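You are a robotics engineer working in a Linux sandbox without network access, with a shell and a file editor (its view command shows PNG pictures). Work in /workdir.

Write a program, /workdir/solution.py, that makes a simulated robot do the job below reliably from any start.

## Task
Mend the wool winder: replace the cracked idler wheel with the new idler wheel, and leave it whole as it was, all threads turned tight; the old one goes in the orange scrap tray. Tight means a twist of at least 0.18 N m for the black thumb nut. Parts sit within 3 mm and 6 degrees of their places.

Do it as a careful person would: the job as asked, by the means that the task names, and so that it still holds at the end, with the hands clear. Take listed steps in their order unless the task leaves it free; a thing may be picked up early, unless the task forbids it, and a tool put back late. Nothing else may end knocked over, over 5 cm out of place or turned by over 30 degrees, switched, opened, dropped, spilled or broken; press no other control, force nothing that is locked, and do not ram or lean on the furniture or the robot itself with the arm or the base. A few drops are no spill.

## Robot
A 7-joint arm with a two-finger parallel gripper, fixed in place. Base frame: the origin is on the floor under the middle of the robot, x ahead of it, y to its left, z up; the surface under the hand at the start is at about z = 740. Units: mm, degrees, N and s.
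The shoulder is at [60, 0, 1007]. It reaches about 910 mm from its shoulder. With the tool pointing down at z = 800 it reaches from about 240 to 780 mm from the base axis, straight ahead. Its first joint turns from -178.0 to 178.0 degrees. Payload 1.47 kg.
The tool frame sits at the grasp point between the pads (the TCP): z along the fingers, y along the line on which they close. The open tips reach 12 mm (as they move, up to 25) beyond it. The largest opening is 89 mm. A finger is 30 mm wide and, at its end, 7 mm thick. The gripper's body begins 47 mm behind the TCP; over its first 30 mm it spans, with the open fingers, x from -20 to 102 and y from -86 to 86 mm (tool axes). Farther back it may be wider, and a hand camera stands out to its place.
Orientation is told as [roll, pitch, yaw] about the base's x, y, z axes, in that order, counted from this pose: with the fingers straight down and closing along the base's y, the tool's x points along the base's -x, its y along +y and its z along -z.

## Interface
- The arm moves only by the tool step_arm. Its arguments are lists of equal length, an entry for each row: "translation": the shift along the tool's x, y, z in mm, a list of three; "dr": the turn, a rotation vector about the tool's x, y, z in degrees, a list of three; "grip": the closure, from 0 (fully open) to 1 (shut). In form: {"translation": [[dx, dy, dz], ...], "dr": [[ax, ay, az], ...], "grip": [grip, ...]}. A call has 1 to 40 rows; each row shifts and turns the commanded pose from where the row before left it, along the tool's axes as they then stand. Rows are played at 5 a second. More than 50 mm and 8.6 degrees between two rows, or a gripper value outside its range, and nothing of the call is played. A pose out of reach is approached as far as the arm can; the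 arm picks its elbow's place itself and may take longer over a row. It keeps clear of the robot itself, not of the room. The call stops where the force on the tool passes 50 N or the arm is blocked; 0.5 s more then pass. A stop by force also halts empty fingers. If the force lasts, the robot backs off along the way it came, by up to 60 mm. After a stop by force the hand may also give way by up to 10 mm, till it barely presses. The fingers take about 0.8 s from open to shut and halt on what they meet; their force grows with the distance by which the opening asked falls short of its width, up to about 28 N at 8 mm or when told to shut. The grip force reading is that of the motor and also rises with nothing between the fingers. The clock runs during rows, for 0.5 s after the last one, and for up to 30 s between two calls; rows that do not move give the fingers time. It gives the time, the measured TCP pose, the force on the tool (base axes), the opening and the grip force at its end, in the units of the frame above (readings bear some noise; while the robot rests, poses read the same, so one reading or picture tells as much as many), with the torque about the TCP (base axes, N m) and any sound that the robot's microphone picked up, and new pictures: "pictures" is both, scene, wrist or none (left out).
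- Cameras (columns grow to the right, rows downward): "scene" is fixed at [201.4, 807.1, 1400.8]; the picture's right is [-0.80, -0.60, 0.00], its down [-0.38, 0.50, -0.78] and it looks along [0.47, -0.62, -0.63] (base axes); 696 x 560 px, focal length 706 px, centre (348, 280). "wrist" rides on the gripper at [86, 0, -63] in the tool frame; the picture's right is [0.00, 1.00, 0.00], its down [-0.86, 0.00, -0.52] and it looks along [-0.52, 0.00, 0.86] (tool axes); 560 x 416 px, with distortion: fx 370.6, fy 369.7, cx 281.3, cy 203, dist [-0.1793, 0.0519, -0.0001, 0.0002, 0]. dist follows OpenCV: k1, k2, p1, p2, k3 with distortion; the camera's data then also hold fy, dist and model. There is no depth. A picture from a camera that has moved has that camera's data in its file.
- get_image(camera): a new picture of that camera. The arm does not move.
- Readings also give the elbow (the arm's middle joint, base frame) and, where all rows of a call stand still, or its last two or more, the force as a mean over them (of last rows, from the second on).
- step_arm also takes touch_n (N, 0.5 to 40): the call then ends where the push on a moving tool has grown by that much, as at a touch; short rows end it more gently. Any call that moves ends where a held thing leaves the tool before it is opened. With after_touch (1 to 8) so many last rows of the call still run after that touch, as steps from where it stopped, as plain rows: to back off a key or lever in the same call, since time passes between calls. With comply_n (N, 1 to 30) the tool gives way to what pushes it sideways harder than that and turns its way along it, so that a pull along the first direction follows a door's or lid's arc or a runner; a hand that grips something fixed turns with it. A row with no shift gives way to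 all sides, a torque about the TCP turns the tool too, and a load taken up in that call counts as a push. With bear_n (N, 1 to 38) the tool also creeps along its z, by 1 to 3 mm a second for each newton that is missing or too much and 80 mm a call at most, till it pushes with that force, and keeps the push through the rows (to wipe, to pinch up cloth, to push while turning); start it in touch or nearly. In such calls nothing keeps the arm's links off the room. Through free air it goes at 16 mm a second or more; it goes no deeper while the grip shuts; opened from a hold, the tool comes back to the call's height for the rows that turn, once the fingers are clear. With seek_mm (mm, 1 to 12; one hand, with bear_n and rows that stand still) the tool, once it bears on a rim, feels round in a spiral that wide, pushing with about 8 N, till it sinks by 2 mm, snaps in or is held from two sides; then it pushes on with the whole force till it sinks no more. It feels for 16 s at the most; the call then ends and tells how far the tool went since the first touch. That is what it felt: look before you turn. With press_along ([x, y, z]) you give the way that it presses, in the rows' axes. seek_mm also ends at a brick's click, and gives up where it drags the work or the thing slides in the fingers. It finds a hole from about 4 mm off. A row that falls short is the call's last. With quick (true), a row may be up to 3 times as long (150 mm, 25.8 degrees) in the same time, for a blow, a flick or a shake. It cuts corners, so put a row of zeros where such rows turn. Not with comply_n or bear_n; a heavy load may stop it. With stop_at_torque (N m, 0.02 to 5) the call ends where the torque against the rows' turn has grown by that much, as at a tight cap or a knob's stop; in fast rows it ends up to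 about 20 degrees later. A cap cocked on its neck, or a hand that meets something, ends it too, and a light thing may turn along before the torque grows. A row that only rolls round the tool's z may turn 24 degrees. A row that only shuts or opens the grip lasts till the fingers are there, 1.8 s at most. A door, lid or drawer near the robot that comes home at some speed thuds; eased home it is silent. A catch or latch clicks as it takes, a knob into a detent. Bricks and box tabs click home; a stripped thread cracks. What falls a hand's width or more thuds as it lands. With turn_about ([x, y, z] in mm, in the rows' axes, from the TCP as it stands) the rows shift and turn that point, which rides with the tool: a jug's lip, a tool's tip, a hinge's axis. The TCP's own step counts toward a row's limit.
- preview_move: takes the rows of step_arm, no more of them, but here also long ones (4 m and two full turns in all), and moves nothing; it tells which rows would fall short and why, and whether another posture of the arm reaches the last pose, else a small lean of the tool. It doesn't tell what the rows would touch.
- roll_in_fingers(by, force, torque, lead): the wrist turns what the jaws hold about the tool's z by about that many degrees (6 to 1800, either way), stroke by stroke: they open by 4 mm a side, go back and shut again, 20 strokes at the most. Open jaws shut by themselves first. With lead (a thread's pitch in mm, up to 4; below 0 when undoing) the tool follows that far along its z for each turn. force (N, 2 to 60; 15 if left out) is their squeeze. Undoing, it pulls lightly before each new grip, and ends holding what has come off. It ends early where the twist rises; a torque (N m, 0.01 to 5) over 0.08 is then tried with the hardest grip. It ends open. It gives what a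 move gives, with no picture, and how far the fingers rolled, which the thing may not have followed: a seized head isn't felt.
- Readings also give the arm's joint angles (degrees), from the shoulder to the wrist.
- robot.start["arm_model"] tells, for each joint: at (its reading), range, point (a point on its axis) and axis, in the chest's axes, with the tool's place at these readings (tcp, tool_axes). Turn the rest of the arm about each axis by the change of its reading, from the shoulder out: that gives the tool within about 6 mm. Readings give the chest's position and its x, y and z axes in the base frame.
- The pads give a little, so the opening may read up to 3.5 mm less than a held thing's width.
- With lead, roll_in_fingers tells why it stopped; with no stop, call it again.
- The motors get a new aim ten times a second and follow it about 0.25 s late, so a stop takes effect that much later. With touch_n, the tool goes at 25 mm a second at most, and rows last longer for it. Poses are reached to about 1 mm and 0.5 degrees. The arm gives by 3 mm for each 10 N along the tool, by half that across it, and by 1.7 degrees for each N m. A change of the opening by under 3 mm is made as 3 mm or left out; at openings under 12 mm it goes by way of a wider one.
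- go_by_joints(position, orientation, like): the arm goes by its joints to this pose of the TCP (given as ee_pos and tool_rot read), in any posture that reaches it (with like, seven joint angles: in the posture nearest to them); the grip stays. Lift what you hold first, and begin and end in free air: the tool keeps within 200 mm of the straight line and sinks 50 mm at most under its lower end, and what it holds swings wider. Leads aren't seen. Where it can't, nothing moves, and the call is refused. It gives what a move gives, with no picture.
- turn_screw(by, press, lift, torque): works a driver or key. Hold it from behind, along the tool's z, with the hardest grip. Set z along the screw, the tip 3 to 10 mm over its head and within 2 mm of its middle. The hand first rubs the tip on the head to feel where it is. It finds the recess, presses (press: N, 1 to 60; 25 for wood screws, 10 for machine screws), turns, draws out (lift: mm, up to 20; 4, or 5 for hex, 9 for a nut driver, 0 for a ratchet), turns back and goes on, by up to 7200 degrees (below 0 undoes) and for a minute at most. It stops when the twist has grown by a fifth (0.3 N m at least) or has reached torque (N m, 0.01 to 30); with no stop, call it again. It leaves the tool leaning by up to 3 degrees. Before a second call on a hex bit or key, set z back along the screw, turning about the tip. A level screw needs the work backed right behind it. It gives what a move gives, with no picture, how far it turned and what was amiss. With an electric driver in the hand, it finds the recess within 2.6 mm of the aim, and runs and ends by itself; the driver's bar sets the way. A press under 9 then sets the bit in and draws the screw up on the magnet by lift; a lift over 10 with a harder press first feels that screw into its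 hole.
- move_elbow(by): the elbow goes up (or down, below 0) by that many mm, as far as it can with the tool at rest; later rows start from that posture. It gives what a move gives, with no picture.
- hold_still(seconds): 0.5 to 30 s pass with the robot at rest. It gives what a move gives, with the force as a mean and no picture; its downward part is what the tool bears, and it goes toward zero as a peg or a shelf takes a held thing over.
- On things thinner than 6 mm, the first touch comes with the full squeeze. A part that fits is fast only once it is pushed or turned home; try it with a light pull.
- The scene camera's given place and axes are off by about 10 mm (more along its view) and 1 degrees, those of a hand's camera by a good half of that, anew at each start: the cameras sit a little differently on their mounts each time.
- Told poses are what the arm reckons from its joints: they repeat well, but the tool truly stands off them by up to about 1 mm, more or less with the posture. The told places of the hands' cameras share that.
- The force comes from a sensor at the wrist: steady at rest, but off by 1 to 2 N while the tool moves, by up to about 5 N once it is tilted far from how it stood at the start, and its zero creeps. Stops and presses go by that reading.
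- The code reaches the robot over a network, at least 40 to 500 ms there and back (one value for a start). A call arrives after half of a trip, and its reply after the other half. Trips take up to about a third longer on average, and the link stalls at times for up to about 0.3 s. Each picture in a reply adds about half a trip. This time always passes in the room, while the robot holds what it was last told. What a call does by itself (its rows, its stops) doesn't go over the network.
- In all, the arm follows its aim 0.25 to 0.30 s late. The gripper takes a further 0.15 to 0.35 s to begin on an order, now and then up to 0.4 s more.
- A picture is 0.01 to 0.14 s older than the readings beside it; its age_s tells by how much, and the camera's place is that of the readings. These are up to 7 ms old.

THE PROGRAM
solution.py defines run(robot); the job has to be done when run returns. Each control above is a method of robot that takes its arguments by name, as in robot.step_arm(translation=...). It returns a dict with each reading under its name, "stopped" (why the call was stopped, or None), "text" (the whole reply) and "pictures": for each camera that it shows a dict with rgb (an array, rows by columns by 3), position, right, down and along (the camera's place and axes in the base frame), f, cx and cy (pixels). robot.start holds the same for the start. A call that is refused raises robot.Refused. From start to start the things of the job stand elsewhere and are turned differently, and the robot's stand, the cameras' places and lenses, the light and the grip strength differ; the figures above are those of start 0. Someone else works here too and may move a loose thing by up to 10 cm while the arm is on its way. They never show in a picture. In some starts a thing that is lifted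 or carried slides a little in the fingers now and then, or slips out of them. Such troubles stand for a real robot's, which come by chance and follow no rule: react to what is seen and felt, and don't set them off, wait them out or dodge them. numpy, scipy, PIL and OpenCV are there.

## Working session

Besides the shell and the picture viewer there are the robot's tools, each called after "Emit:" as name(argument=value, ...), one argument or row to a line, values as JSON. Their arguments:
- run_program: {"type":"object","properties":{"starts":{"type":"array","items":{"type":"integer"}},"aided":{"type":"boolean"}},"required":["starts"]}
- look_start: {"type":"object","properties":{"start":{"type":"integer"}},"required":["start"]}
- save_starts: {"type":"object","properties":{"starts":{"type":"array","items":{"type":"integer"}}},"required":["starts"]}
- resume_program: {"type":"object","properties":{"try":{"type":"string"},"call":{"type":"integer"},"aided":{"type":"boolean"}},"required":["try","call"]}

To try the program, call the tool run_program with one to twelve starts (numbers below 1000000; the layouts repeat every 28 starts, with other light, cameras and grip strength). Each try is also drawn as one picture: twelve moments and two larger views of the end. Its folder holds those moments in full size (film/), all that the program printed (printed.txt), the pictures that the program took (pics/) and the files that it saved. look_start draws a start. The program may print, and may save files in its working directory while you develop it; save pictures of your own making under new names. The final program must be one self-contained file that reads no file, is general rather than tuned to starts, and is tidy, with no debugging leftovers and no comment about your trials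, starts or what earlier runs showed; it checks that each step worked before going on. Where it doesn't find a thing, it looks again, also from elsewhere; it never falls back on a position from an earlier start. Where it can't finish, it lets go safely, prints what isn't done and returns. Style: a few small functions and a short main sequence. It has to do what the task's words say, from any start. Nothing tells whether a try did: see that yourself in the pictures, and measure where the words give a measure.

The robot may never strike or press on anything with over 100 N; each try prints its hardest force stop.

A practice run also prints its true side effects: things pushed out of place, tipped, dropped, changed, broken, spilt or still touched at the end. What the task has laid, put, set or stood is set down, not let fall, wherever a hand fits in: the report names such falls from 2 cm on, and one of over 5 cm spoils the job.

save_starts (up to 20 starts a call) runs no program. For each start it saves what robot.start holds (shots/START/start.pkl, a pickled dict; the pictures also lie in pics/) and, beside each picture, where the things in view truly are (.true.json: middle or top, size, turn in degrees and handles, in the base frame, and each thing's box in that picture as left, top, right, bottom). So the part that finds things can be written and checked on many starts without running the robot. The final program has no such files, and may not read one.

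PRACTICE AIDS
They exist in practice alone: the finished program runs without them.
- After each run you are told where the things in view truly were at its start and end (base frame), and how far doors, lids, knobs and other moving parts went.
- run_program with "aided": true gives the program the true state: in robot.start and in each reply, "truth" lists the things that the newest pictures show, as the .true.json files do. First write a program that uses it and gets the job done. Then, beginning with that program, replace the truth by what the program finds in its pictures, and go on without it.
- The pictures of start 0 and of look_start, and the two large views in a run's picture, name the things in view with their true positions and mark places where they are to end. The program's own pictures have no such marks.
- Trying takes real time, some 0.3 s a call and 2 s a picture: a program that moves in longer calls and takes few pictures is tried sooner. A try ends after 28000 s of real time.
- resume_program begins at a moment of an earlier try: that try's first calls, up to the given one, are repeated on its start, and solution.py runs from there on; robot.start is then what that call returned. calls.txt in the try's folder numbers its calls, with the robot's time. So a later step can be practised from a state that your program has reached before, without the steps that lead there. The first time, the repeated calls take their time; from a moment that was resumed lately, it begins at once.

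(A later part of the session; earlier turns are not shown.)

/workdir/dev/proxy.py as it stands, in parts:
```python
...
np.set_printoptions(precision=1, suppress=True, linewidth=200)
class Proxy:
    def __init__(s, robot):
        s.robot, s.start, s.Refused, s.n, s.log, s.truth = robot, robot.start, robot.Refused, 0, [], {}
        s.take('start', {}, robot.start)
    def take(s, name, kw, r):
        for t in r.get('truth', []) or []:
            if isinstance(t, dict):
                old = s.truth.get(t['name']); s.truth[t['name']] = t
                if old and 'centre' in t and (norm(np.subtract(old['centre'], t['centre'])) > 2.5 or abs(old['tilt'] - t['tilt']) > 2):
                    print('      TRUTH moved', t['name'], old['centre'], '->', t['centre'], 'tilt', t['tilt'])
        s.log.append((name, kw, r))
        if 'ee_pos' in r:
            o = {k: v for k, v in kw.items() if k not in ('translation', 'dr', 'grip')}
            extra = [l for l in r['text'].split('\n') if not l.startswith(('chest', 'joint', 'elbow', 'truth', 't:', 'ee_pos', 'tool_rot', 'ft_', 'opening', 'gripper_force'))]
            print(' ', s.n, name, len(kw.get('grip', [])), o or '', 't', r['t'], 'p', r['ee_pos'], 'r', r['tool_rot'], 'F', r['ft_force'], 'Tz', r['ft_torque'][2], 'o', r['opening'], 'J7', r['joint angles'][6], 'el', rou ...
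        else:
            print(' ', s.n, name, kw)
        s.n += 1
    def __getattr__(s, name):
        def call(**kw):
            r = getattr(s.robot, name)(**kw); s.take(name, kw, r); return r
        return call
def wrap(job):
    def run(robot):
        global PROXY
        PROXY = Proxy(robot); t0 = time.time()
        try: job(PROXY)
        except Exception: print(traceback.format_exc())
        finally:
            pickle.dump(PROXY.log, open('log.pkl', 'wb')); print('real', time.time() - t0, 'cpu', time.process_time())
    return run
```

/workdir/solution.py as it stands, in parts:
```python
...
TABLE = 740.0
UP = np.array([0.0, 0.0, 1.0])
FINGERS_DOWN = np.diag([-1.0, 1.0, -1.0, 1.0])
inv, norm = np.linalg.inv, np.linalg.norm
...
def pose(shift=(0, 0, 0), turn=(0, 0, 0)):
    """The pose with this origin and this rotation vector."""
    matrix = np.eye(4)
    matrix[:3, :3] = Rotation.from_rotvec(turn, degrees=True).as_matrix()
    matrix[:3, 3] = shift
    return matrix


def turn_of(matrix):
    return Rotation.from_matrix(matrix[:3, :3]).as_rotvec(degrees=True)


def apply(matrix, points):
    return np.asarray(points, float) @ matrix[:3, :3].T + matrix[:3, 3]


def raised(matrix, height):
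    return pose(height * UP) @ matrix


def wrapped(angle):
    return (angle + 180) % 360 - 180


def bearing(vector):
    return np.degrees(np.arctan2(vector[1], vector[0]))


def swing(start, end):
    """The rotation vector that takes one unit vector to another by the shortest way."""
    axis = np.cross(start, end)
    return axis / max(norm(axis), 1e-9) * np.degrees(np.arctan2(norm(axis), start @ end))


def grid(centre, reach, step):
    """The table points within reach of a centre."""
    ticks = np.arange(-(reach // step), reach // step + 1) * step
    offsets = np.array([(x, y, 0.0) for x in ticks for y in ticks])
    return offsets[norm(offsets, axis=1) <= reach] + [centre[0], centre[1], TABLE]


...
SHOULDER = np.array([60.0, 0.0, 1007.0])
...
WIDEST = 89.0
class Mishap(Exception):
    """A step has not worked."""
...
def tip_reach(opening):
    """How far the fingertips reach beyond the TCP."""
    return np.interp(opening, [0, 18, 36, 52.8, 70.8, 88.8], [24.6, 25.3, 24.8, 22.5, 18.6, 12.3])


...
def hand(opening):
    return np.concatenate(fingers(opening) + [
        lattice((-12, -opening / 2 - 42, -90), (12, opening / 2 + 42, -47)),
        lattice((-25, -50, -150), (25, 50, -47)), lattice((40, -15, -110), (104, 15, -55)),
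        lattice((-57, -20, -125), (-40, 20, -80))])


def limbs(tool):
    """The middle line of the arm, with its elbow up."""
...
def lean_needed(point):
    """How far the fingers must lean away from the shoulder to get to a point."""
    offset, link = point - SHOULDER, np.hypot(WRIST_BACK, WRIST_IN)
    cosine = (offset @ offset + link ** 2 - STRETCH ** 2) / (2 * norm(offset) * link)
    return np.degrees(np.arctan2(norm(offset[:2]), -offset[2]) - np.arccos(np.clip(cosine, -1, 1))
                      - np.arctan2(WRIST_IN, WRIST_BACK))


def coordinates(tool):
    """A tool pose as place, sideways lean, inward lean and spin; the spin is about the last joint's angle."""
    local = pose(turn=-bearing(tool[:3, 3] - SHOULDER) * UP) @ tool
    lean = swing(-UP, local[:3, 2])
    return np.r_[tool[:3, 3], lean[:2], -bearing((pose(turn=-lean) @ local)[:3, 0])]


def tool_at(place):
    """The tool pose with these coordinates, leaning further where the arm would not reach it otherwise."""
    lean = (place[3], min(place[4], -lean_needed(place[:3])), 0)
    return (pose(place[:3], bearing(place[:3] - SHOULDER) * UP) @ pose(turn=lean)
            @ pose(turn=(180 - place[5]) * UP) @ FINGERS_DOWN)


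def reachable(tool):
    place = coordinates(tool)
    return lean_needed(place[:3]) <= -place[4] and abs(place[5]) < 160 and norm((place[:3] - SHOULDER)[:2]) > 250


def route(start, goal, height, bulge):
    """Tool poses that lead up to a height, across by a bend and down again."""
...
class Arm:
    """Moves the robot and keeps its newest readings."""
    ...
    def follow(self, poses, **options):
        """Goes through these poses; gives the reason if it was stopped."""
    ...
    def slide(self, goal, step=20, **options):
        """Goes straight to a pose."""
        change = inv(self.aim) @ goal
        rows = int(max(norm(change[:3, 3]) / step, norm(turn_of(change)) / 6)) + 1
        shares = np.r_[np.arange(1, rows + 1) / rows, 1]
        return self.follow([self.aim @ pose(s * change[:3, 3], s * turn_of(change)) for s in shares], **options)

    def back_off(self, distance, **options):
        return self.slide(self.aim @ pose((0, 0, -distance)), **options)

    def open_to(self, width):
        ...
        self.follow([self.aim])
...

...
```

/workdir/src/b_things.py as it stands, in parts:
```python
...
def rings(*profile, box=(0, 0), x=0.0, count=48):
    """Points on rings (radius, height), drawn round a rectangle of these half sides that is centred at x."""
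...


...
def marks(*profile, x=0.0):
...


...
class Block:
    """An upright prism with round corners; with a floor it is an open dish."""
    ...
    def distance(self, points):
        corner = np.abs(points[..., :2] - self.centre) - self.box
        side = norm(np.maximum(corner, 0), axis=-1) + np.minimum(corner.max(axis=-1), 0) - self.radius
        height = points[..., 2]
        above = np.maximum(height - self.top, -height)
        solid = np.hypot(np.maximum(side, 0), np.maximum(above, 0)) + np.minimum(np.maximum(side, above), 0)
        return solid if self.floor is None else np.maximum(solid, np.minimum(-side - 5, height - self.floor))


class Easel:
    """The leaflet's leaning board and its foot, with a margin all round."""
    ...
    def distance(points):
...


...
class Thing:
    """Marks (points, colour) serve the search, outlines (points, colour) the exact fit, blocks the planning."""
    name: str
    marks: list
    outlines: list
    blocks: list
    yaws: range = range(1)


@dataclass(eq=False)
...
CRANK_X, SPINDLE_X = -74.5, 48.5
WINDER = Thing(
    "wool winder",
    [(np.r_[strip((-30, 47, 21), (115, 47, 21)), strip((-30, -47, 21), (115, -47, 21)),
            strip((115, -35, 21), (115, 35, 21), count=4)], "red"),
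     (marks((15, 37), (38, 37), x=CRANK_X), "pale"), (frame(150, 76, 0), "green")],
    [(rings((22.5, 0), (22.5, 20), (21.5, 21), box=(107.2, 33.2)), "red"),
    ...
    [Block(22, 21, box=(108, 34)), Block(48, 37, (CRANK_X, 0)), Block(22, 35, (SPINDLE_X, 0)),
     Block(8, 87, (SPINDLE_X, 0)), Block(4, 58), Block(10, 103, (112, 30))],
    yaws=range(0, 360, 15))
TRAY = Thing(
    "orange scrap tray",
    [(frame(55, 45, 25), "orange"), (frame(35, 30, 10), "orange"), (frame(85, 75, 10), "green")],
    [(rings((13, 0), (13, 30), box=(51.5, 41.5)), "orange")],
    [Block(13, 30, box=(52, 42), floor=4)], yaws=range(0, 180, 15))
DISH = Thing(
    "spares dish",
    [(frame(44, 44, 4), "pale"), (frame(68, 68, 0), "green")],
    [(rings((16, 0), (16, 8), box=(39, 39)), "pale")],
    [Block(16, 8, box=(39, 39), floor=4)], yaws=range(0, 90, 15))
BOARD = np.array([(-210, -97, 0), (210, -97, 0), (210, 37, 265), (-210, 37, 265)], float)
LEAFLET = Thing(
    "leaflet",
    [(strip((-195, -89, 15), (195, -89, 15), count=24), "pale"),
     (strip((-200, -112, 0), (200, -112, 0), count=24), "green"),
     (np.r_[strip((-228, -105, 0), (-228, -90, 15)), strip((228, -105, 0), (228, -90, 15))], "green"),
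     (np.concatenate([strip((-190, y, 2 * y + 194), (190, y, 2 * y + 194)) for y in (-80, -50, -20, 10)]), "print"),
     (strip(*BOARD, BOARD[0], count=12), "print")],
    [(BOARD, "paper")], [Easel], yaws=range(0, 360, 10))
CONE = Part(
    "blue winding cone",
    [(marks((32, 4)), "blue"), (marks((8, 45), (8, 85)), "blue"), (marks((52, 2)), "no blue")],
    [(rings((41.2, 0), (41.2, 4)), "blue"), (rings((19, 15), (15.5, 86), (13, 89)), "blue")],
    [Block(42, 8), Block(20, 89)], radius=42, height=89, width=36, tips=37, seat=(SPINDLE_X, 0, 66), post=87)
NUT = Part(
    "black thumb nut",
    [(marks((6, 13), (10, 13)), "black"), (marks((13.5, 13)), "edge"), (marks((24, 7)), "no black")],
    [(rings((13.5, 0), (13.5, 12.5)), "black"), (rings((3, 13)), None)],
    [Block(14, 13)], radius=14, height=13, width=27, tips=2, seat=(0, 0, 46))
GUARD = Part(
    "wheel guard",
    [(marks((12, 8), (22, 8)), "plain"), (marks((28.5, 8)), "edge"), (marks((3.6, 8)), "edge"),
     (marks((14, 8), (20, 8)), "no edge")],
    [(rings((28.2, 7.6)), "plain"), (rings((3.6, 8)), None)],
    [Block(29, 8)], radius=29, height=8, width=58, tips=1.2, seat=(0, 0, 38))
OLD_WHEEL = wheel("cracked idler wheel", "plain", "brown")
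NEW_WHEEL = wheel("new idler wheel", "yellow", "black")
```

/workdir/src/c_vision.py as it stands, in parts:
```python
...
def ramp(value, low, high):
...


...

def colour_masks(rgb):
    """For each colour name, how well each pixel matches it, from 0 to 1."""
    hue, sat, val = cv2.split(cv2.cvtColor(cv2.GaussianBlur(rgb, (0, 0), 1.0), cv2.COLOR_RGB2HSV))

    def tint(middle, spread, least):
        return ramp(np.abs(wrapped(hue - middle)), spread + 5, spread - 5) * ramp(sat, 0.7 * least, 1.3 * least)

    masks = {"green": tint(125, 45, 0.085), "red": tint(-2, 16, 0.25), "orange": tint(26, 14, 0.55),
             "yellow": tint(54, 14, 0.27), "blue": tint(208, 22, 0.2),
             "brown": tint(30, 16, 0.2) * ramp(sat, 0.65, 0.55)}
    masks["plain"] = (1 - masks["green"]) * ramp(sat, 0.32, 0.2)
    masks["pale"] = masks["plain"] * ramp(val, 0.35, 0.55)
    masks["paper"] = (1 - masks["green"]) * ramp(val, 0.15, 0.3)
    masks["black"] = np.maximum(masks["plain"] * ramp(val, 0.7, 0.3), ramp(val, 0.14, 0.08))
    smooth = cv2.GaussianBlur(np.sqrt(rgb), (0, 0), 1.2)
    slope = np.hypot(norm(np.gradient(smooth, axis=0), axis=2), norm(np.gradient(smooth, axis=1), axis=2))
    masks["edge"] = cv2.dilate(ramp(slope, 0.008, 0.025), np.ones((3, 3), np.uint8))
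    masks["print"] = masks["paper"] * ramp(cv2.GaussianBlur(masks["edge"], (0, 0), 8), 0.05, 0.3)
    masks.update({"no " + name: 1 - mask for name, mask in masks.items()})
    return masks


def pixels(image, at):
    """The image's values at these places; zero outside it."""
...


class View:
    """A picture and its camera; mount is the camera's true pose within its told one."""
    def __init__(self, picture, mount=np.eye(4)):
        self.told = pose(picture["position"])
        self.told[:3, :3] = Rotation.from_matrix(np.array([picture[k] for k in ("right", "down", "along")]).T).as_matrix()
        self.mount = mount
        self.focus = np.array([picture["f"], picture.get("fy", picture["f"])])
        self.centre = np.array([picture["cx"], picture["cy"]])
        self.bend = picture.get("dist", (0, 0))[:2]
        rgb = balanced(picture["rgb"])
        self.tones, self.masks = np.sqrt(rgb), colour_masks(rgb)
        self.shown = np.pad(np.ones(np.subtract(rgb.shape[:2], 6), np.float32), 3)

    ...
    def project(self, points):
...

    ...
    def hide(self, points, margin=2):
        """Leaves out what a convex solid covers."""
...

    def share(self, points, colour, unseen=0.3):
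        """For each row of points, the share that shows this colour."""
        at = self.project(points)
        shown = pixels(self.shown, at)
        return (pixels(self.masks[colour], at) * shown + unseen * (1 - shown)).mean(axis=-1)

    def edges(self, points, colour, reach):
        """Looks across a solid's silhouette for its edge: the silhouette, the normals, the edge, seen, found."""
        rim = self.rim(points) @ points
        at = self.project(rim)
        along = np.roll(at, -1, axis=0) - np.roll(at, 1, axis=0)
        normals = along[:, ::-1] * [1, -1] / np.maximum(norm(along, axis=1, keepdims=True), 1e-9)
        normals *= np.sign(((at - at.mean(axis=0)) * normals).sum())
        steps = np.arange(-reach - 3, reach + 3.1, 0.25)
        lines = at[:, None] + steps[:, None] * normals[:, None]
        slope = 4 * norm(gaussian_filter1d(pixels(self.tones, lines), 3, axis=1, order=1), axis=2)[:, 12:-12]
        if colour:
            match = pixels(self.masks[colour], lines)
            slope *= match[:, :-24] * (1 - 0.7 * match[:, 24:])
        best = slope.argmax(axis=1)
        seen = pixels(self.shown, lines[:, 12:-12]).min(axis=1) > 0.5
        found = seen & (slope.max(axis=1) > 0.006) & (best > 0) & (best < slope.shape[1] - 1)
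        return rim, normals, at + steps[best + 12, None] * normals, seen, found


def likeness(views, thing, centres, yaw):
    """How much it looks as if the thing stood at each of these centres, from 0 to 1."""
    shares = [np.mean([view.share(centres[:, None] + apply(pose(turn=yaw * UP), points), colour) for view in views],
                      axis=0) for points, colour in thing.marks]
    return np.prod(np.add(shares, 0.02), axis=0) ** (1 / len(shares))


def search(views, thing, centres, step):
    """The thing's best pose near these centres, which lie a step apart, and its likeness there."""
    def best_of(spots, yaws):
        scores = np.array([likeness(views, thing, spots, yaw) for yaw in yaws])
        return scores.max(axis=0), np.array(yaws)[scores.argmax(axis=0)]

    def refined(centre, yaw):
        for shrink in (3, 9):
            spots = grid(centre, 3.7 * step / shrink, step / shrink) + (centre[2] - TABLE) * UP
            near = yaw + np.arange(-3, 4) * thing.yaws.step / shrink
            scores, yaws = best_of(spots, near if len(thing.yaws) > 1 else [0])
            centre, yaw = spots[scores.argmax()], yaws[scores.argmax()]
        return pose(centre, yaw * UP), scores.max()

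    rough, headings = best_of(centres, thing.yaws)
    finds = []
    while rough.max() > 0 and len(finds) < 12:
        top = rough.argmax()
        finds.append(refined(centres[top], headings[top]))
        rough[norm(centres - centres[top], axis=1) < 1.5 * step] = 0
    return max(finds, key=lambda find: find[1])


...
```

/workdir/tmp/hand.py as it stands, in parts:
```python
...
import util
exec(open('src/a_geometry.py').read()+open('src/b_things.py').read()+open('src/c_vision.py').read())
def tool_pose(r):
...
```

View /workdir/tmp/a.png

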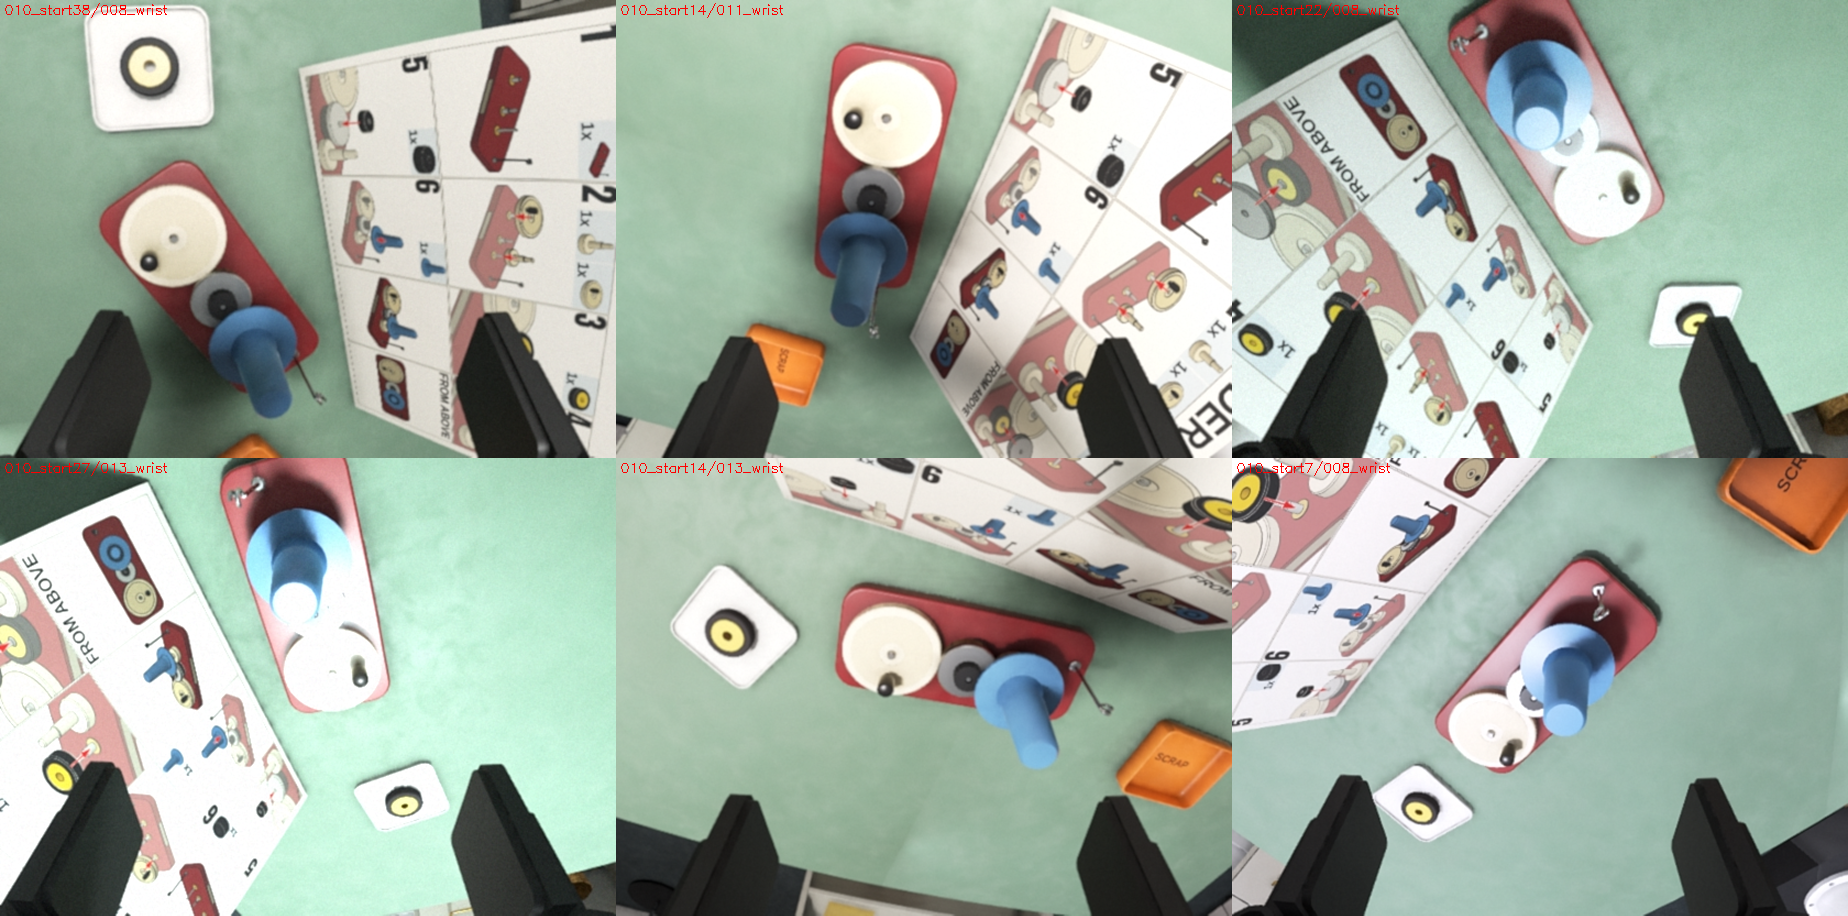

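```bash
cd /workdir && python3 - <<'E'
p='src/c_vision.py'; s=open(p).read()
old=s[s.index('    def share('):s.index('    def edges(')]
s=s.replace(old,'''    def count(self, points, colour):
        """For each row of points, the shares that show this colour and that are seen at all."""
        at = self.project(points)
        shown = pixels(self.shown, at)
        return (pixels(self.masks[colour], at) * shown).mean(axis=-1), shown.mean(axis=-1)

''')
old=s[s.index('def likeness('):s.index('def search(')]
s=s.replace(old,'''def share(views, points, colour):
    """For each row of points, the share that shows this colour; what is barely seen gets a low one."""
    matching, seen = np.sum([view.count(points, colour) for view in views], axis=0)
    return (matching + 0.05) / (seen + 0.2)


def likeness(views, thing, centres, yaw):
    """How much it looks as if the thing stood at each of these centres, from 0 to 1."""
    shares = [share(views, centres[:, None] + apply(pose(turn=yaw * UP), points), colour)
              for points, colour in thing.marks]
    return np.prod(shares, axis=0) ** (1 / len(shares))


''')
s=s.replace('''def colour_masks(rgb):
    """For each colour name, how well each pixel matches it, from 0 to 1."""''','''def colour_masks(rgb, glare):
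    """For each colour name, how well each pixel matches it, from 0 to 1. Glare may cover any colour."""''')
s=s.replace('''    masks.update({"no " + name: 1 - mask for name, mask in masks.items()})
''','''    masks.update({"no " + name: 1 - mask for name, mask in masks.items()})
    masks.update({name: np.maximum(masks[name], 0.4 * glare) for name in ("red", "yellow", "blue", "black")})
''')
s=s.replace('''        self.tones, self.masks = np.sqrt(rgb), colour_masks(rgb)
''','''        glare = ramp(picture["rgb"].min(axis=2).astype(np.float32), 170, 230)
        self.tones, self.masks = np.sqrt(rgb), colour_masks(rgb, glare)
''')
open(p,'w').write(s)
p='src/b_things.py'; s=open(p).read()
s=s.replace('''        return solid if self.floor is None else np.maximum(solid, np.minimum(-side - 5, height - self.floor))
''','''        return solid if self.floor is None else np.maximum(solid, -side - 5)

    def ground(self, points):
        """The height at which it bears things over these points."""
        inside = self.distance(points * [1, 1, 0] + 0.5 * self.top * UP) < 0 if self.floor is None else \\
            (np.abs(points[..., :2]) < np.add(self.box, self.radius)).all(axis=-1)
        return inside * (self.floor or self.top)
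''')
s=s.replace('''    yaws: range = range(1)
''','''    yaws: range = range(1)
    step: float = 6
''')
s=s.replace("yaws=range(0, 360, 15))","yaws=range(0, 360, 15), step=20)").replace("yaws=range(0, 180, 15))","yaws=range(0, 180, 15), step=16)").replace("yaws=range(0, 90, 15))","yaws=range(0, 90, 15), step=12)").replace("yaws=range(0, 360, 10))","yaws=range(0, 360, 10), step=24)")
s=s.replace('''     Block(8, 87, (SPINDLE_X, 0)), Block(4, 58), Block(10, 103, (112, 30))],''','''     Block(8, 87, (SPINDLE_X, 0)), Block(4, 58), Block(12, 103, (112, 22)), Block(38, 65, (CRANK_X, 0))],''')
open(p,'w').write(s)
E
cat > src/e_bench.py <<'E'
# ------------------------------------------------------------------ the work bench

MARGIN = 12.0
LIMB_RADIUS = 40.0
CRUISE = 1065.0
PARTS = (NEW_WHEEL, OLD_WHEEL, GUARD, NUT, CONE)


def grasp(part, tilt=0):
    """The tool's pose in a part's frame, with the pads' lowest corner just over the part's foot."""
    corner = pose((15 * max(0, 1 - tilt / 30), 0, part.tips), (0, tilt, 0)) @ FINGERS_DOWN
    return corner @ pose((15, 0, -tip_reach(part.width)))


def body(part):
    return np.concatenate([rings((block.radius, 0), (block.radius, block.top), count=16) for block in part.blocks])


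class Bench:
    """Knows where things are and what the hand holds, and finds the hand's way among them."""

    def __init__(self, arm):
        self.arm, self.places = arm, {}
        self.held, self.hold = None, None

    def seat(self, part):
        return self.places[WINDER] @ pose(part.seat)

    def seated(self, part):
        """Whether the part is on its post."""
        if part not in self.places or part not in PARTS:
            return False
        offset = self.places[part][:3, 3] - self.seat(part)[:3, 3]
        return norm(offset[:2]) < 5 and abs(offset[2]) < 12

    def settle(self, thing, place):
        riders = [part for part in PARTS if self.seated(part)] if thing is WINDER else []
        self.places[thing] = place
        self.places.update({part: self.seat(part) for part in riders})

    def blocks(self, points, ignore):
        return [(block, apply(inv(place), points), place[2, 3])
                for thing, place in self.places.items() if thing not in ignore for block in thing.blocks]

    def gaps(self, points, ignore=()):
        return np.min([block.distance(local) for block, local, _ in self.blocks(points, ignore)], axis=0)

    def crowding(self, tools, opening, ignore=()):
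        """A penalty for each tool pose in which hand, load or arm come near something."""
        solid = np.r_[hand(opening), apply(self.hold, body(self.held))] if self.held else hand(opening)
        gaps = self.gaps(np.array([apply(tool, solid) for tool in tools]), ignore).min(axis=1)
        if LEAFLET in self.places:
            lines = apply(inv(self.places[LEAFLET]), [limbs(tool) for tool in tools])
            gaps = np.minimum(gaps, Easel.distance(lines).min(axis=1) - LIMB_RADIUS)
        return np.maximum(MARGIN - gaps, 0) ** 2

    def best_tool(self, place, holds, opening, ignore=()):
        """Of the tool poses for these holds, turned about a place's axis, the freest, and its penalty."""
        options, spin = [], self.arm.place()[5]
        for (rank, hold), yaw in product(enumerate(holds), range(0, 360, 15)):
            tool = place @ pose(turn=yaw * UP) @ hold
            approach = [tool @ pose((0, 0, -back)) for back in (0, 25, 50)]
            if reachable(tool) and reachable(approach[1]):
                cost = self.crowding(approach, opening, ignore).sum() + 12 * rank
                options.append((tool, cost + abs(coordinates(tool)[5] - spin) / 30))
        return min(options, key=lambda option: option[1], default=(None, np.inf))

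    def travel(self, goal):
        """Takes the hand to a pose by a low and free way."""
        start, end = self.arm.place(), coordinates(goal)
        lowest = TABLE + 25 + (self.hold[2, 3] if self.held else 25)
        heights = [lowest] + [h for h in (820, 850, 880, 910, 950, 1000, CRUISE) if h > max(lowest, min(start[2], end[2]))]
        best, least = None, np.inf
        for effort, height, bulge in sorted(((height - lowest + abs(bulge) / 2) / 4, height, bulge)
                                            for height in heights for bulge in (0, 50, -50, 100, -100)):
            if effort >= least:
                break
            way = route(start, end, height, bulge)
            cost = effort + self.crowding(way, self.arm.opening).sum()
            if cost < least:
                best, least = way, cost
        for first in range(0, len(best), 15):
            self.raise_elbow()
            self.check(self.arm.follow(best[first:first + 15]))
        if norm(self.arm.tool[:3, 3] - goal[:3, 3]) > 8:
            raise Mishap("the arm fell short")

    def raise_elbow(self):
        """Keeps the forearm high where it passes over the leaflet."""
        line = limbs(self.arm.tool)
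        sag = line[:, 2][:14].max() - self.arm.reading["elbow"][2]
        if sag > 8 and LEAFLET in self.places and \
                Easel.distance(apply(inv(self.places[LEAFLET]), line[:28])).min() < 150:
            self.arm.note(self.arm.robot.move_elbow(by=float(sag)))

    def check(self, stop):
        if self.held and self.arm.opening < self.held.width - 8:
            raise Mishap(f"the {self.held.name} has slipped out")
        if stop:
            raise Mishap(stop)

    # -------------------------------------------------------------- looking

    def view(self, camera="wrist"):
        """A new view, without the pictures on the leaflet and what the hand holds."""
        view = self.arm.view(camera)
        if LEAFLET in self.places:
            view.hide(apply(self.places[LEAFLET], BOARD))
        for block in self.held.blocks if self.held else []:
            view.hide(apply(self.arm.tool @ self.hold, rings((block.radius, 0), (block.radius, block.top))), margin=8)
        return view

    def look_round(self, centre):
        """Four views from high over a point, each facing another way."""
        views = []
        for spin in sorted((-135, -45, 45, 135), reverse=bool(self.arm.place()[5] > 0)):
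            aside = apply(pose(turn=(bearing(centre - SHOULDER) - spin) * UP), (30, 0, 0))
            goal = np.r_[(centre + aside)[:2], CRUISE, 0, 0, spin]
            self.check(self.arm.follow(route(self.arm.place(), goal, CRUISE, 0)))
            views.append(self.view())
        return views

    def spot(self, views, thing, near, reach):
        """The thing's pose, if the views show it within reach of a point."""
        centres = grid(near, reach, thing.step)
        if thing in PARTS:
            centres[:, 2] = np.max([foot + block.ground(local) * 1.0 - 1e3 * (block.ground(local) == 0)
                                    for block, local, foot in self.blocks(centres, (thing, LEAFLET))]
                                   + [centres[:, 2]], axis=0)
        guess, score = search(views, thing, centres, thing.step)
        place, fitting = fit(views, thing, guess, (10, 10, 0, 0, 0, 6 * (len(thing.yaws) > 1)))
        return place if score > 0.5 and fitting > 0.25 else None

    def find(self, thing, near):
        """Looks for a thing all over the table, from several places."""
        for attempt in range(4):
            hint, _ = search([self.view("scene")], thing, grid(near, 600, thing.step), thing.step)
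            centre = (near, hint[:3, 3], self.places[WINDER][:3, 3], hint[:3, 3])[attempt]
            place = self.spot(self.look_round(centre), thing, centre, 450)
            if place is not None:
                return self.settle(thing, place)
        raise Mishap(f"the {thing.name} is nowhere to be seen")

    def locate(self, thing, viewpoint):
        """Looks at a thing from near by, and follows it up if it is not where it was."""
        for _ in range(5):
            if thing not in self.places:
                self.find(thing, self.arm.tool[:3, 3])
            self.travel(viewpoint())
            known, views = self.places[thing][:3, 3], [self.view()]
            place = self.spot(views, thing, known, 20)
            if place is None:
                place = self.spot(views, thing, known, 150)
            if place is None:
                self.find(thing, known)
                continue
            self.settle(thing, place)
            if norm(place[:3, 3] - known) < 20:
                return
        raise Mishap(f"the {thing.name} does not stay in sight")

    def locate_winder(self):
        tall = CONE.seat[2] + CONE.height if self.seated(CONE) else 103
        height = tall + 12 + (self.hold[2, 3] if self.held else 25)
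        self.locate(WINDER, lambda: self.places[WINDER] @ pose((-15, 0, height)) @ FINGERS_DOWN)


E
cat > src/f_job.py <<'E'
# ------------------------------------------------------------------ handling parts

def survey(bench):
    """Finds the things of the job and, on the winder, how the hand's camera really sits."""
    arm = bench.arm
    for _ in range(4):
        hint, _ = search([bench.view("scene")], WINDER, grid(SHOULDER, 900, WINDER.step), WINDER.step)
        views = bench.look_round(hint[:3, 3])
        winder, score = search(views, WINDER, grid(hint[:3, 3], 400, WINDER.step), WINDER.step)
        if score > 0.55 and norm(winder[:3, 3] - hint[:3, 3]) < 120:
            break
    else:
        raise Mishap("the wool winder is nowhere to be seen")
    bench.places[WINDER] = fit(views, WHOLE_WINDER, winder, (10, 10, 0, 0, 0, 5), (14, 8, 4, 2.5), MOUNT_SPREAD)[0]
    arm.mount = views[0].mount
    bench.places.update({part: bench.seat(part) for part in (OLD_WHEEL, GUARD, NUT, CONE)})
    for thing in (LEAFLET, TRAY, DISH, NEW_WHEEL):
        place = bench.spot(views, thing, winder[:3, 3], 450)
        if place is not None:
            bench.places[thing] = place
        for view in views if thing is LEAFLET and place is not None else []:
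            view.hide(apply(place, BOARD))
    bench.overview = views
    close = []
    for yaw in (-50, 50, 0):
        goal = bench.places[WINDER] @ pose((-20, 0, 190), yaw * UP) @ FINGERS_DOWN
        if bench.crowding([goal], arm.opening)[0] < 25 and abs(coordinates(goal)[5]) < 160:
            bench.travel(goal)
            close.append(bench.view())
    place, _ = fit(views + close, WHOLE_WINDER, bench.places[WINDER], (3, 3, 0, 0, 0, 2), (6, 4, 2.5, 2), MOUNT_SPREAD)
    arm.mount = views[0].mount
    bench.settle(WINDER, place)


def free_grasp(bench, part):
    holds = [grasp(part, tilt) for tilt in (0, 20, 30, 40, 48)]
    tool, _ = bench.best_tool(bench.places[part], holds, part.width + 18, ignore=(part,))
    if tool is None:
        raise Mishap(f"the {part.name} is out of reach")
    return tool


def pick(bench, part):
    """Takes a part from wherever it is and lifts it clear."""
    arm = bench.arm
    on_post = bench.seated(part)
    arm.open_to(WIDEST)
    if on_post:
        bench.locate_winder()
        tool = bench.seat(part) @ grasp(part)
    else:
        bench.locate(part, lambda: free_grasp(bench, part) @ pose((0, 0, -65)))
        tool = free_grasp(bench, part)
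    arm.open_to(part.width + 18)
    bench.travel(tool @ pose((0, 0, -(part.height - part.tips + 10 if part is not CONE else 30))))
    bench.check(arm.slide(tool, step=4, touch_n=5))
    arm.open_to(0)
    if abs(arm.opening + 0.5 - part.width) > 3:
        raise Mishap(f"the fingers have missed the {part.name}")
    if part is NUT and on_post:
        unscrew(arm)
    foot = bench.places.pop(part)
    foot[:3, :3] = pose(turn=bearing(arm.tool[:3, 1]) * UP - 90 * UP)[:3, :3]
    if part is NUT and on_post:
        foot = arm.tool @ inv(grasp(part))
    foot, _ = fit([arm.view()], part, foot, (3, 1, 0, 0, 0, 0))
    bench.held, bench.hold = part, inv(arm.tool) @ foot
    clear = TABLE + part.post + 8 - foot[2, 3] if on_post else 15
    bench.check(arm.slide(raised(arm.aim, clear), step=5))


def unscrew(arm):
    for _ in range(8):
        stop = arm.note(arm.robot.roll_in_fingers(by=-720, lead=-1, force=25))
        if stop and "come off" in stop:
            return arm.open_to(0)
    raise Mishap("the thumb nut does not come off")


def let_go(bench):
    arm, part = bench.arm, bench.held
    bench.places[part] = arm.tool @ bench.hold
    bench.held = None
    arm.open_to(arm.opening + 14)
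    bench.check(arm.back_off(part.height - part.tips + 10 if part is not CONE else 30))


def set_down(bench, tool):
    """Lowers the held part until it stands, about at this tool pose, and lets go."""
    arm = bench.arm
    bench.travel(raised(tool, 15))
    stop = arm.slide(raised(tool, -12), step=1.5, touch_n=2.5)
    bench.check(None if stop else "the part finds nothing to stand on")
    let_go(bench)


def park(bench):
    """Sets the held part down on a free spot of the table near the winder."""
    part, stud = bench.held, bench.places[WINDER][:3, 3]
    spots = grid(stud, 320, 20)
    spots = spots[bench.gaps(spots + 4 * UP) > part.radius + 35]
    spots = spots[share(bench.overview, spots[:, None] + marks((part.radius, 0), (part.radius + 25, 0)), "green") > 0.7]
    spots = [spot for spot in spots if lean_needed(spot + 90 * UP) < -1]
    options = []
    for spot in sorted(spots, key=lambda spot: norm(spot - stud) + norm(spot - bench.arm.tool[:3, 3]))[:60]:
        tool, cost = bench.best_tool(pose(spot), [inv(bench.hold)], part.width + 18)
        options.append((cost, len(options), tool))
        if cost < 4:
            break
    if not options or min(options)[2] is None:
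        raise Mishap(f"there is no free spot for the {part.name}")
    set_down(bench, min(options)[2])


def slid(bench):
    arm = bench.arm
    foot, fitting = fit([arm.view()], bench.held, arm.tool @ bench.hold, (3, 0.5, 3, 1, 5, 0))
    return inv(bench.hold) @ inv(arm.tool) @ foot


def insert(bench, rest=0):
    """Puts the held part on its post, down to this height over its seat."""
    arm, part = bench.arm, bench.held
    bench.locate_winder()
    slid(bench)
    goal = raised(bench.seat(part) @ inv(bench.hold), rest)
    bench.travel(raised(goal, part.post - part.seat[2] - rest + 8))
    slid(bench)
    for _ in range(4):
        arm.slide(raised(arm.aim, goal[2, 3] - 4 - arm.aim[2, 3]), step=1.5, touch_n=4)
        bench.check(None)
        if arm.tool[2, 3] < goal[2, 3] + 2:
            slid(bench)
            return
        arm.follow([arm.aim] * 3, bear_n=6, seek_mm=3)
    raise Mishap(f"the {part.name} does not go on its post")


def tighten(bench):
    arm = bench.arm
    for _ in range(8):
        stop = arm.note(arm.robot.roll_in_fingers(by=720, lead=1, force=25, torque=0.25))
        if stop:
            break
    arm.open_to(0)
    before = arm.reading["ft_torque"][2]
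    arm.slide(arm.aim @ pose(turn=(0, 0, 1.5)))
    twist = abs(arm.reading["ft_torque"][2] - before)
    print("twist", twist, "height", (arm.tool @ bench.hold)[2, 3])
    let_go(bench)


# ------------------------------------------------------------------ the job

def take_off(bench, part):
    pick(bench, part)
    park(bench)


def scrap(bench, part):
    pick(bench, part)

    def over_tray():
        return bench.best_tool(raised(bench.places[TRAY], 4), [inv(bench.hold)], part.width + 14)[0]

    bench.locate(TRAY, lambda: raised(over_tray(), 70))
    set_down(bench, over_tray())


def put_on(bench, part):
    pick(bench, part)
    if bench.hold[2, 2] > -0.99:
        park(bench)
        pick(bench, part)
    if part is NUT:
        insert(bench, rest=6)
        tighten(bench)
    else:
        insert(bench)
        let_go(bench)


def recover(bench):
    arm = bench.arm
    if bench.held and arm.opening < bench.held.width - 8:
        bench.held = None
    if not bench.held:
        arm.open_to(arm.opening + 14)
    arm.slide(raised(arm.aim, 45))
    if bench.held:
        park(bench)


STEPS = [(take_off, CONE), (take_off, NUT), (take_off, GUARD), (scrap, OLD_WHEEL),
         (put_on, NEW_WHEEL), (put_on, GUARD), (put_on, NUT), (put_on, CONE)]


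def run(robot):
    bench = Bench(Arm(robot))
    survey(bench)
    for step, part in STEPS:
        for attempt in range(3):
            try:
                print("STEP", step.__name__, part.name)
                step(bench, part)
                break
            except Mishap as mishap:
                print("MISHAP", mishap)
                recover(bench)
        else:
            return
    bench.travel(tool_at(np.r_[bench.arm.place()[:2], 980, 0, 0, bench.arm.place()[5]]))
    bench.view()
E
python3 - <<'E'
p='/workdir/src/b_things.py'; s=open(p).read()
s+='''WHOLE_WINDER = Thing("wool winder", [], WINDER.outlines[:2] + [(CONE.outlines[0][0] + CONE.seat, "blue")], [])
MOUNT_SPREAD = (6, 6, 8, 0.7, 0.7, 0.7)


'''
s=s.replace('"black")\n\n\nWHOLE','"black")\nWHOLE').replace('"black")\n\nWHOLE','"black")\nWHOLE')
open(p,'w').write(s)
p='/workdir/dev/proxy.py'; s=open(p).read()
s=s.replace("class Proxy:",'''import builtins
LOG = open('log.txt', 'w')
def note(*a): builtins.print(*a, file=LOG, flush=True)
def print(*a): note(*a); (str(a[0]).startswith('STEP') or builtins.print('#%d' % PROXY.n, *a))
def _truth(thing, P):
    name = {'wool winder': 'wool winder base', 'leaflet': 'winder leaflet', 'spares dish': 'white spares dish', 'orange scrap tray': 'orange scrap tray inside'}.get(thing.name, thing.name)
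    t = PROXY.truth.get(name)
    if not t: return ''
    c = t.get('centre', t.get('top'))
    return 'err %s z %.1f tilt %.1f/%s' % (np.r_[P[:2, 3] - c[:2], wrapped(bearing(P[:, 0]) - t['yaw']) * (len(thing.yaws) > 1 or thing.name == 'wool winder')], P[2, 3] - t.get('foot_top_z', [740])[0], norm(swing(UP, P[:3, 2])), t.get('tilt'))
_fit, _search = fit, search
FITS = []
def fit(views, thing, guess, spread, *a, **k):
    P, f = _fit(views, thing, guess, spread, *a, **k); d = inv(guess) @ P
    FITS.append((PROXY.n, [v.n for v in views], thing.name, guess, P, f, spread, views[0].mount))
    note('      fit', thing.name, len(views), '%.2f' % f, P[:3, 3], 'moved', d[:3, 3], turn_of(d), _truth(thing, P), *(('mount', views[0].mount[:3, 3], turn_of(views[0].mount).round(2).tolist()) if len(a) > 1 else ()))
    return P, f
def search(views, thing, *a, **k):
    P, f = _search(views, thing, *a, **k)
    note('      search', thing.name, len(views), '%.2f' % f, P[:3, 3], _truth(thing, P))
    return P, f
_init = View.__init__
def _new(s, *a, **k): _init(s, *a, **k); s.n = PROXY.n - 1
View.__init__ = _new
class Proxy:''')
s=s.replace("print('      TRUTH","note('      TRUTH").replace("print(' ', s.n","note(' ', s.n")
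s=s.replace("pickle.dump(PROXY.log, open('log.pkl', 'wb'));","pickle.dump(PROXY.log, open('log.pkl', 'wb')); pickle.dump(FITS, open('fits.pkl', 'wb'));")
open(p,'w').write(s)
E
cat > dev/build.sh <<'E'
#!/bin/bash
# build.sh [dev]
cd /workdir; cat src/[a-z]_*.py > solution.py
if [ "$1" = dev ]; then cat dev/proxy.py >> solution.py; echo 'run = wrap(run)' >> solution.py; fi
python3 -m py_compile solution.py && wc -l solution.py
E
chmod +x dev/build.sh; dev/build.sh dev
python3 - <<'E'
exec(open('/workdir/dev/off.py').read())
for t in (0,20,35): 
    g=grasp(NEW_WHEEL,t); print(g, apply(g,[(-15,0,22.5),(15,0,22.5),(86,0,-63)]))
E
```

```text
968 solution.py
[[-1.   0.   0.   0. ]
 [ 0.   1.   0.   0. ]
 [ 0.   0.  -1.  25.1]
 [ 0.   0.   0.   1. ]] [[ 15.    0.    2.6]
 [-15.    0.    2.6]
 [-86.    0.   88.1]]
[[-0.9  0.  -0.3 -1.4]
 [ 0.   1.   0.   0. ]
 [ 0.3  0.  -0.9 28.9]
 [ 0.   0.   0.   1. ]] [[  5.    0.    2.6]
 [-23.2   0.   12.9]
 [-60.6   0.  117.5]]
[[-0.8  0.  -0.6  0.7]
 [ 0.   1.   0.   0. ]
 [ 0.6  0.  -0.8 29.6]
 [ 0.   0.   0.   1. ]] [[  0.1   0.    2.6]
 [-24.5   0.   19.8]
 [-33.6   0.  130.6]]
```

```bash
cd /workdir && wc -l src/*.py dev/proxy.py solution.py && grep -n "^def \|^class " solution.py | wc -l && tail -5 solution.py && tail -8 src/b_things.py
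```

```text
   62 src/a_geometry.py
  137 src/b_things.py
  180 src/c_vision.py
  148 src/d_arm.py
  167 src/e_bench.py
  213 src/f_job.py
   60 dev/proxy.py
  968 solution.py
 1935 total
64
        except Exception: print(traceback.format_exc())
        finally:
            pickle.dump(PROXY.log, open('log.pkl', 'wb')); pickle.dump(FITS, open('fits.pkl', 'wb')); print('real', time.time() - t0, 'cpu', time.process_time())
    return run
run = wrap(run)
    [(rings((28.2, 7.6)), "plain"), (rings((3.6, 8)), None)],
    [Block(29, 8)], radius=29, height=8, width=58, tips=1.2, seat=(0, 0, 38))
OLD_WHEEL = wheel("cracked idler wheel", "plain", "brown")
NEW_WHEEL = wheel("new idler wheel", "yellow", "black")
WHOLE_WINDER = Thing("wool winder", [], WINDER.outlines[:2] + [(CONE.outlines[0][0] + CONE.seat, "blue")], [])
MOUNT_SPREAD = (6, 6, 8, 0.7, 0.7, 0.7)
```

Emit:
run_program(
  starts=[0,15,27],
  aided=true,
)

```text
start 0: the program ran to its end; ended at 890 s after 268 calls; force stops 0; side effects: none; picture: runs/011_start0/film.png
truly, at the start (base frame, mm): wool winder base middle [675.0, 313.0, 791.0], turned -97.0 degrees; crank wheel middle [684.0, 387.0, 784.0], turned -97.0 degrees; cone spindle middle [670.0, 265.0, 795.0], turned -97.0 degrees; new idler wheel middle [632.0, 583.0, 751.0], turned -91.0 degrees; wheel guard middle [675.0, 313.0, 782.0], turned -97.0 degrees; blue winding cone middle [670.0, 265.0, 850.0], turned -97.0 degrees; black thumb nut middle [675.0, 313.0, 793.0], turned -97.0 degrees; cracked idler wheel middle [675.0, 313.0, 770.0], turned -97.0 degrees; orange scrap tray inside top [642.0, 62.0, 744.0], turned -99.0 degrees; orange scrap tray middle [642.0, 62.0, 755.0], turned -99.0 degrees
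truly, at the end (base frame, mm): wool winder base middle [675.0, 313.0, 791.0], turned -97.0 degrees; crank wheel middle [684.0, 387.0, 784.0], turned -97.0 degrees; cone spindle middle [669.0, 265.0, 795.0], turned -99.0 degrees; new idler wheel middle [675.0, 313.0, 770.0], turned -51.0 degrees; wheel guard middle [675.0, 313.0, 782.0], turned -98.0 degrees; blue winding cone middle [670.0, 265.0, 850.0], turned 35.0 degrees; black thumb nut middle [675.0, 313.0, 793.0], turned -86.0 degrees; cracked idler wheel middle [648.0, 67.0, 751.0], turned -158.0 degrees; orange scrap tray inside top [642.0, 62.0, 744.0], turned -99.0 degrees; winder leaflet middle [868.0, 374.0, 873.0], turned -88.0 degrees; orange scrap tray middle [642.0, 62.0, 755.0], turned -99.0 degrees; white spares dish middle [632.0, 584.0, 744.0], turned -91.0 degrees
#136 MISHAP the new idler wheel does not go on its post
#224 twist 0.33 height 786.605016993854
#269 real 1295.0315454006195 cpu 29.361419534

start 15: the program ran to its end; ended at 338 s after 79 calls; force stops 0; side effects: wd guard is still touched; picture: runs/011_start15/film.png
truly, at the start (base frame, mm): wool winder base middle [507.0, 396.0, 791.0], turned 155.0 degrees; crank wheel middle [575.0, 364.0, 784.0], turned 155.0 degrees; cone spindle middle [463.0, 416.0, 795.0], turned 155.0 degrees; new idler wheel middle [777.0, 209.0, 751.0], turned 116.0 degrees; wheel guard middle [507.0, 396.0, 782.0], turned 155.0 degrees; blue winding cone middle [463.0, 416.0, 850.0], turned 155.0 degrees; black thumb nut middle [507.0, 396.0, 793.0], turned 155.0 degrees; cracked idler wheel middle [507.0, 396.0, 770.0], turned 155.0 degrees; orange scrap tray inside top [348.0, 572.0, 744.0], turned 120.0 degrees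; winder leaflet middle [378.0, 217.0, 873.0], turned 136.0 degrees; orange scrap tray middle [348.0, 572.0, 755.0], turned 120.0 degrees
truly, at the end (base frame, mm): wool winder base middle [507.0, 396.0, 791.0], turned 155.0 degrees; crank wheel middle [575.0, 364.0, 784.0], turned 155.0 degrees; cone spindle middle [463.0, 416.0, 795.0], turned 155.0 degrees; new idler wheel middle [777.0, 209.0, 751.0], turned 116.0 degrees; wheel guard middle [687.0, 314.0, 744.0], turned 106.0 degrees; blue winding cone middle [227.0, 495.0, 784.0], turned -180.0 degrees; black thumb nut middle [546.0, 495.0, 746.0], turned 16.0 degrees; cracked idler wheel middle [507.0, 396.0, 770.0], turned 155.0 degrees; orange scrap tray inside top [348.0, 572.0, 744.0], turned 120.0 degrees; white spares dish middle [777.0, 209.0, 744.0], turned 116.0 degrees; winder leaflet middle [378.0, 217.0, 873.0], turned 136.0 degrees; brown order carton right bottom flap middle [877.0, 396.0, 405.0], turned to -0.0 degrees (shut 90.0, open 0.0); brown order carton back bottom flap middle [904.0, 374.0, 412.0], turned to 0.0 degrees (shut 90.0, open 0.0); orange scrap tray middle [348.0, 572.0, 755.0], turned 120.0 degrees
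truly, parts that move: brown order carton right bottom flap turns from 90 (shut) to 0 (open) degrees: -0 at the start, -0 to -0 on the way, -0 at the end; brown order carton back bottom flap turns from 90 (shut) to 0 (open) degrees: 0 at the start, 0 to 0 on the way, 0 at the end
#79 Traceback (most recent call last):
  File "solution.py", line 963, in run
    try: job(PROXY)
         ~~~^^^^^^^
  File "solution.py", line 899, in run
    step(bench, part)
    ~~~~^^^^^^^^^^^^^
  File "solution.py", line 851, in take_off
    park(bench)
    ~~~~^^^^^^^
  File "solution.py", line 806, in park
    set_down(bench, min(options)[2])
    ~~~~~~~~^^^^^^^^^^^^^^^^^^^^^^^^
  File "solution.py", line 786, in set_down
    stop = arm.slide(raised(tool, -12), step=1.5, touch_n=2.5)
  File "solution.py", line 508, in slide
    return self.follow([self.aim @ pose(s * change[:3, 3], s * turn_of(change)) for s in shares], **options)
           ~~~~~~~~~~~^^^^^^^^^^^^^^^^^^^^^^^^^^^^^^^^^^^^^^^^^^^^^^^^^^^^^^^^^^^^^^^^^^^^^^^^^^^^^^^^^^^^^^
  File "solution.py", line 495, in follow
    reply = self.robot.step_arm(translation=[step[:3, 3].tolist() for step in steps],
                                dr=[turn_of(step).tolist() for step in steps],
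                                grip=[self.grip] * len(steps), **options)
  File "solution.py", line 957, in call
    r = getattr(s.robot, name)(**kw); s.take(name, kw, r); return r
                                      ~~~~~~^^^^^^^^^^^^^
  File "solution.py", line 945, in take
    if old and 'centre' in t and (norm(np.subtract(old['centre'], t['centre'])) > 2.5 or abs(old['tilt'] - t['tilt']) > 2):
                                                                                             ~~~^^^^^^^^
KeyError: 'tilt'

#79 real 581.6381702423096 cpu 12.572040599

start 27: the program ran to its end; ended at 869 s after 285 calls; force stops 0; side effects: none; picture: runs/011_start27/film.png
truly, at the start (base frame, mm): wool winder base middle [656.0, 325.0, 791.0], turned -95.0 degrees; crank wheel middle [662.0, 400.0, 784.0], turned -95.0 degrees; cone spindle middle [652.0, 277.0, 795.0], turned -95.0 degrees; new idler wheel middle [635.0, 644.0, 751.0], turned -83.0 degrees; wheel guard middle [656.0, 325.0, 782.0], turned -95.0 degrees; blue winding cone middle [652.0, 277.0, 850.0], turned -95.0 degrees; black thumb nut middle [656.0, 325.0, 793.0], turned -95.0 degrees; cracked idler wheel middle [656.0, 325.0, 770.0], turned -95.0 degrees; orange scrap tray inside top [612.0, 71.0, 744.0], turned -97.0 degrees
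truly, at the end (base frame, mm): wool winder base middle [656.0, 325.0, 791.0], turned -95.0 degrees; crank wheel middle [662.0, 399.0, 784.0], turned -95.0 degrees; cone spindle middle [652.0, 277.0, 795.0], turned -93.0 degrees; new idler wheel middle [656.0, 326.0, 770.0], turned -59.0 degrees; wheel guard middle [656.0, 325.0, 782.0], turned -103.0 degrees; blue winding cone middle [652.0, 277.0, 850.0], turned -172.0 degrees; black thumb nut middle [656.0, 325.0, 793.0], turned -101.0 degrees; cracked idler wheel middle [611.0, 71.0, 751.0], turned -157.0 degrees; orange scrap tray inside top [613.0, 71.0, 744.0], turned -97.0 degrees; winder leaflet middle [856.0, 385.0, 873.0], turned -89.0 degrees; orange scrap tray middle [613.0, 71.0, 755.0], turned -97.0 degrees; white spares dish middle [636.0, 644.0, 744.0], turned -83.0 degrees
#146 MISHAP the fingers have missed the wheel guard
#216 twist 0.3 height 786.4039756146882
#256 MISHAP the blue winding cone does not go on its post
#286 real 1342.7848851680756 cpu 26.067069553
```

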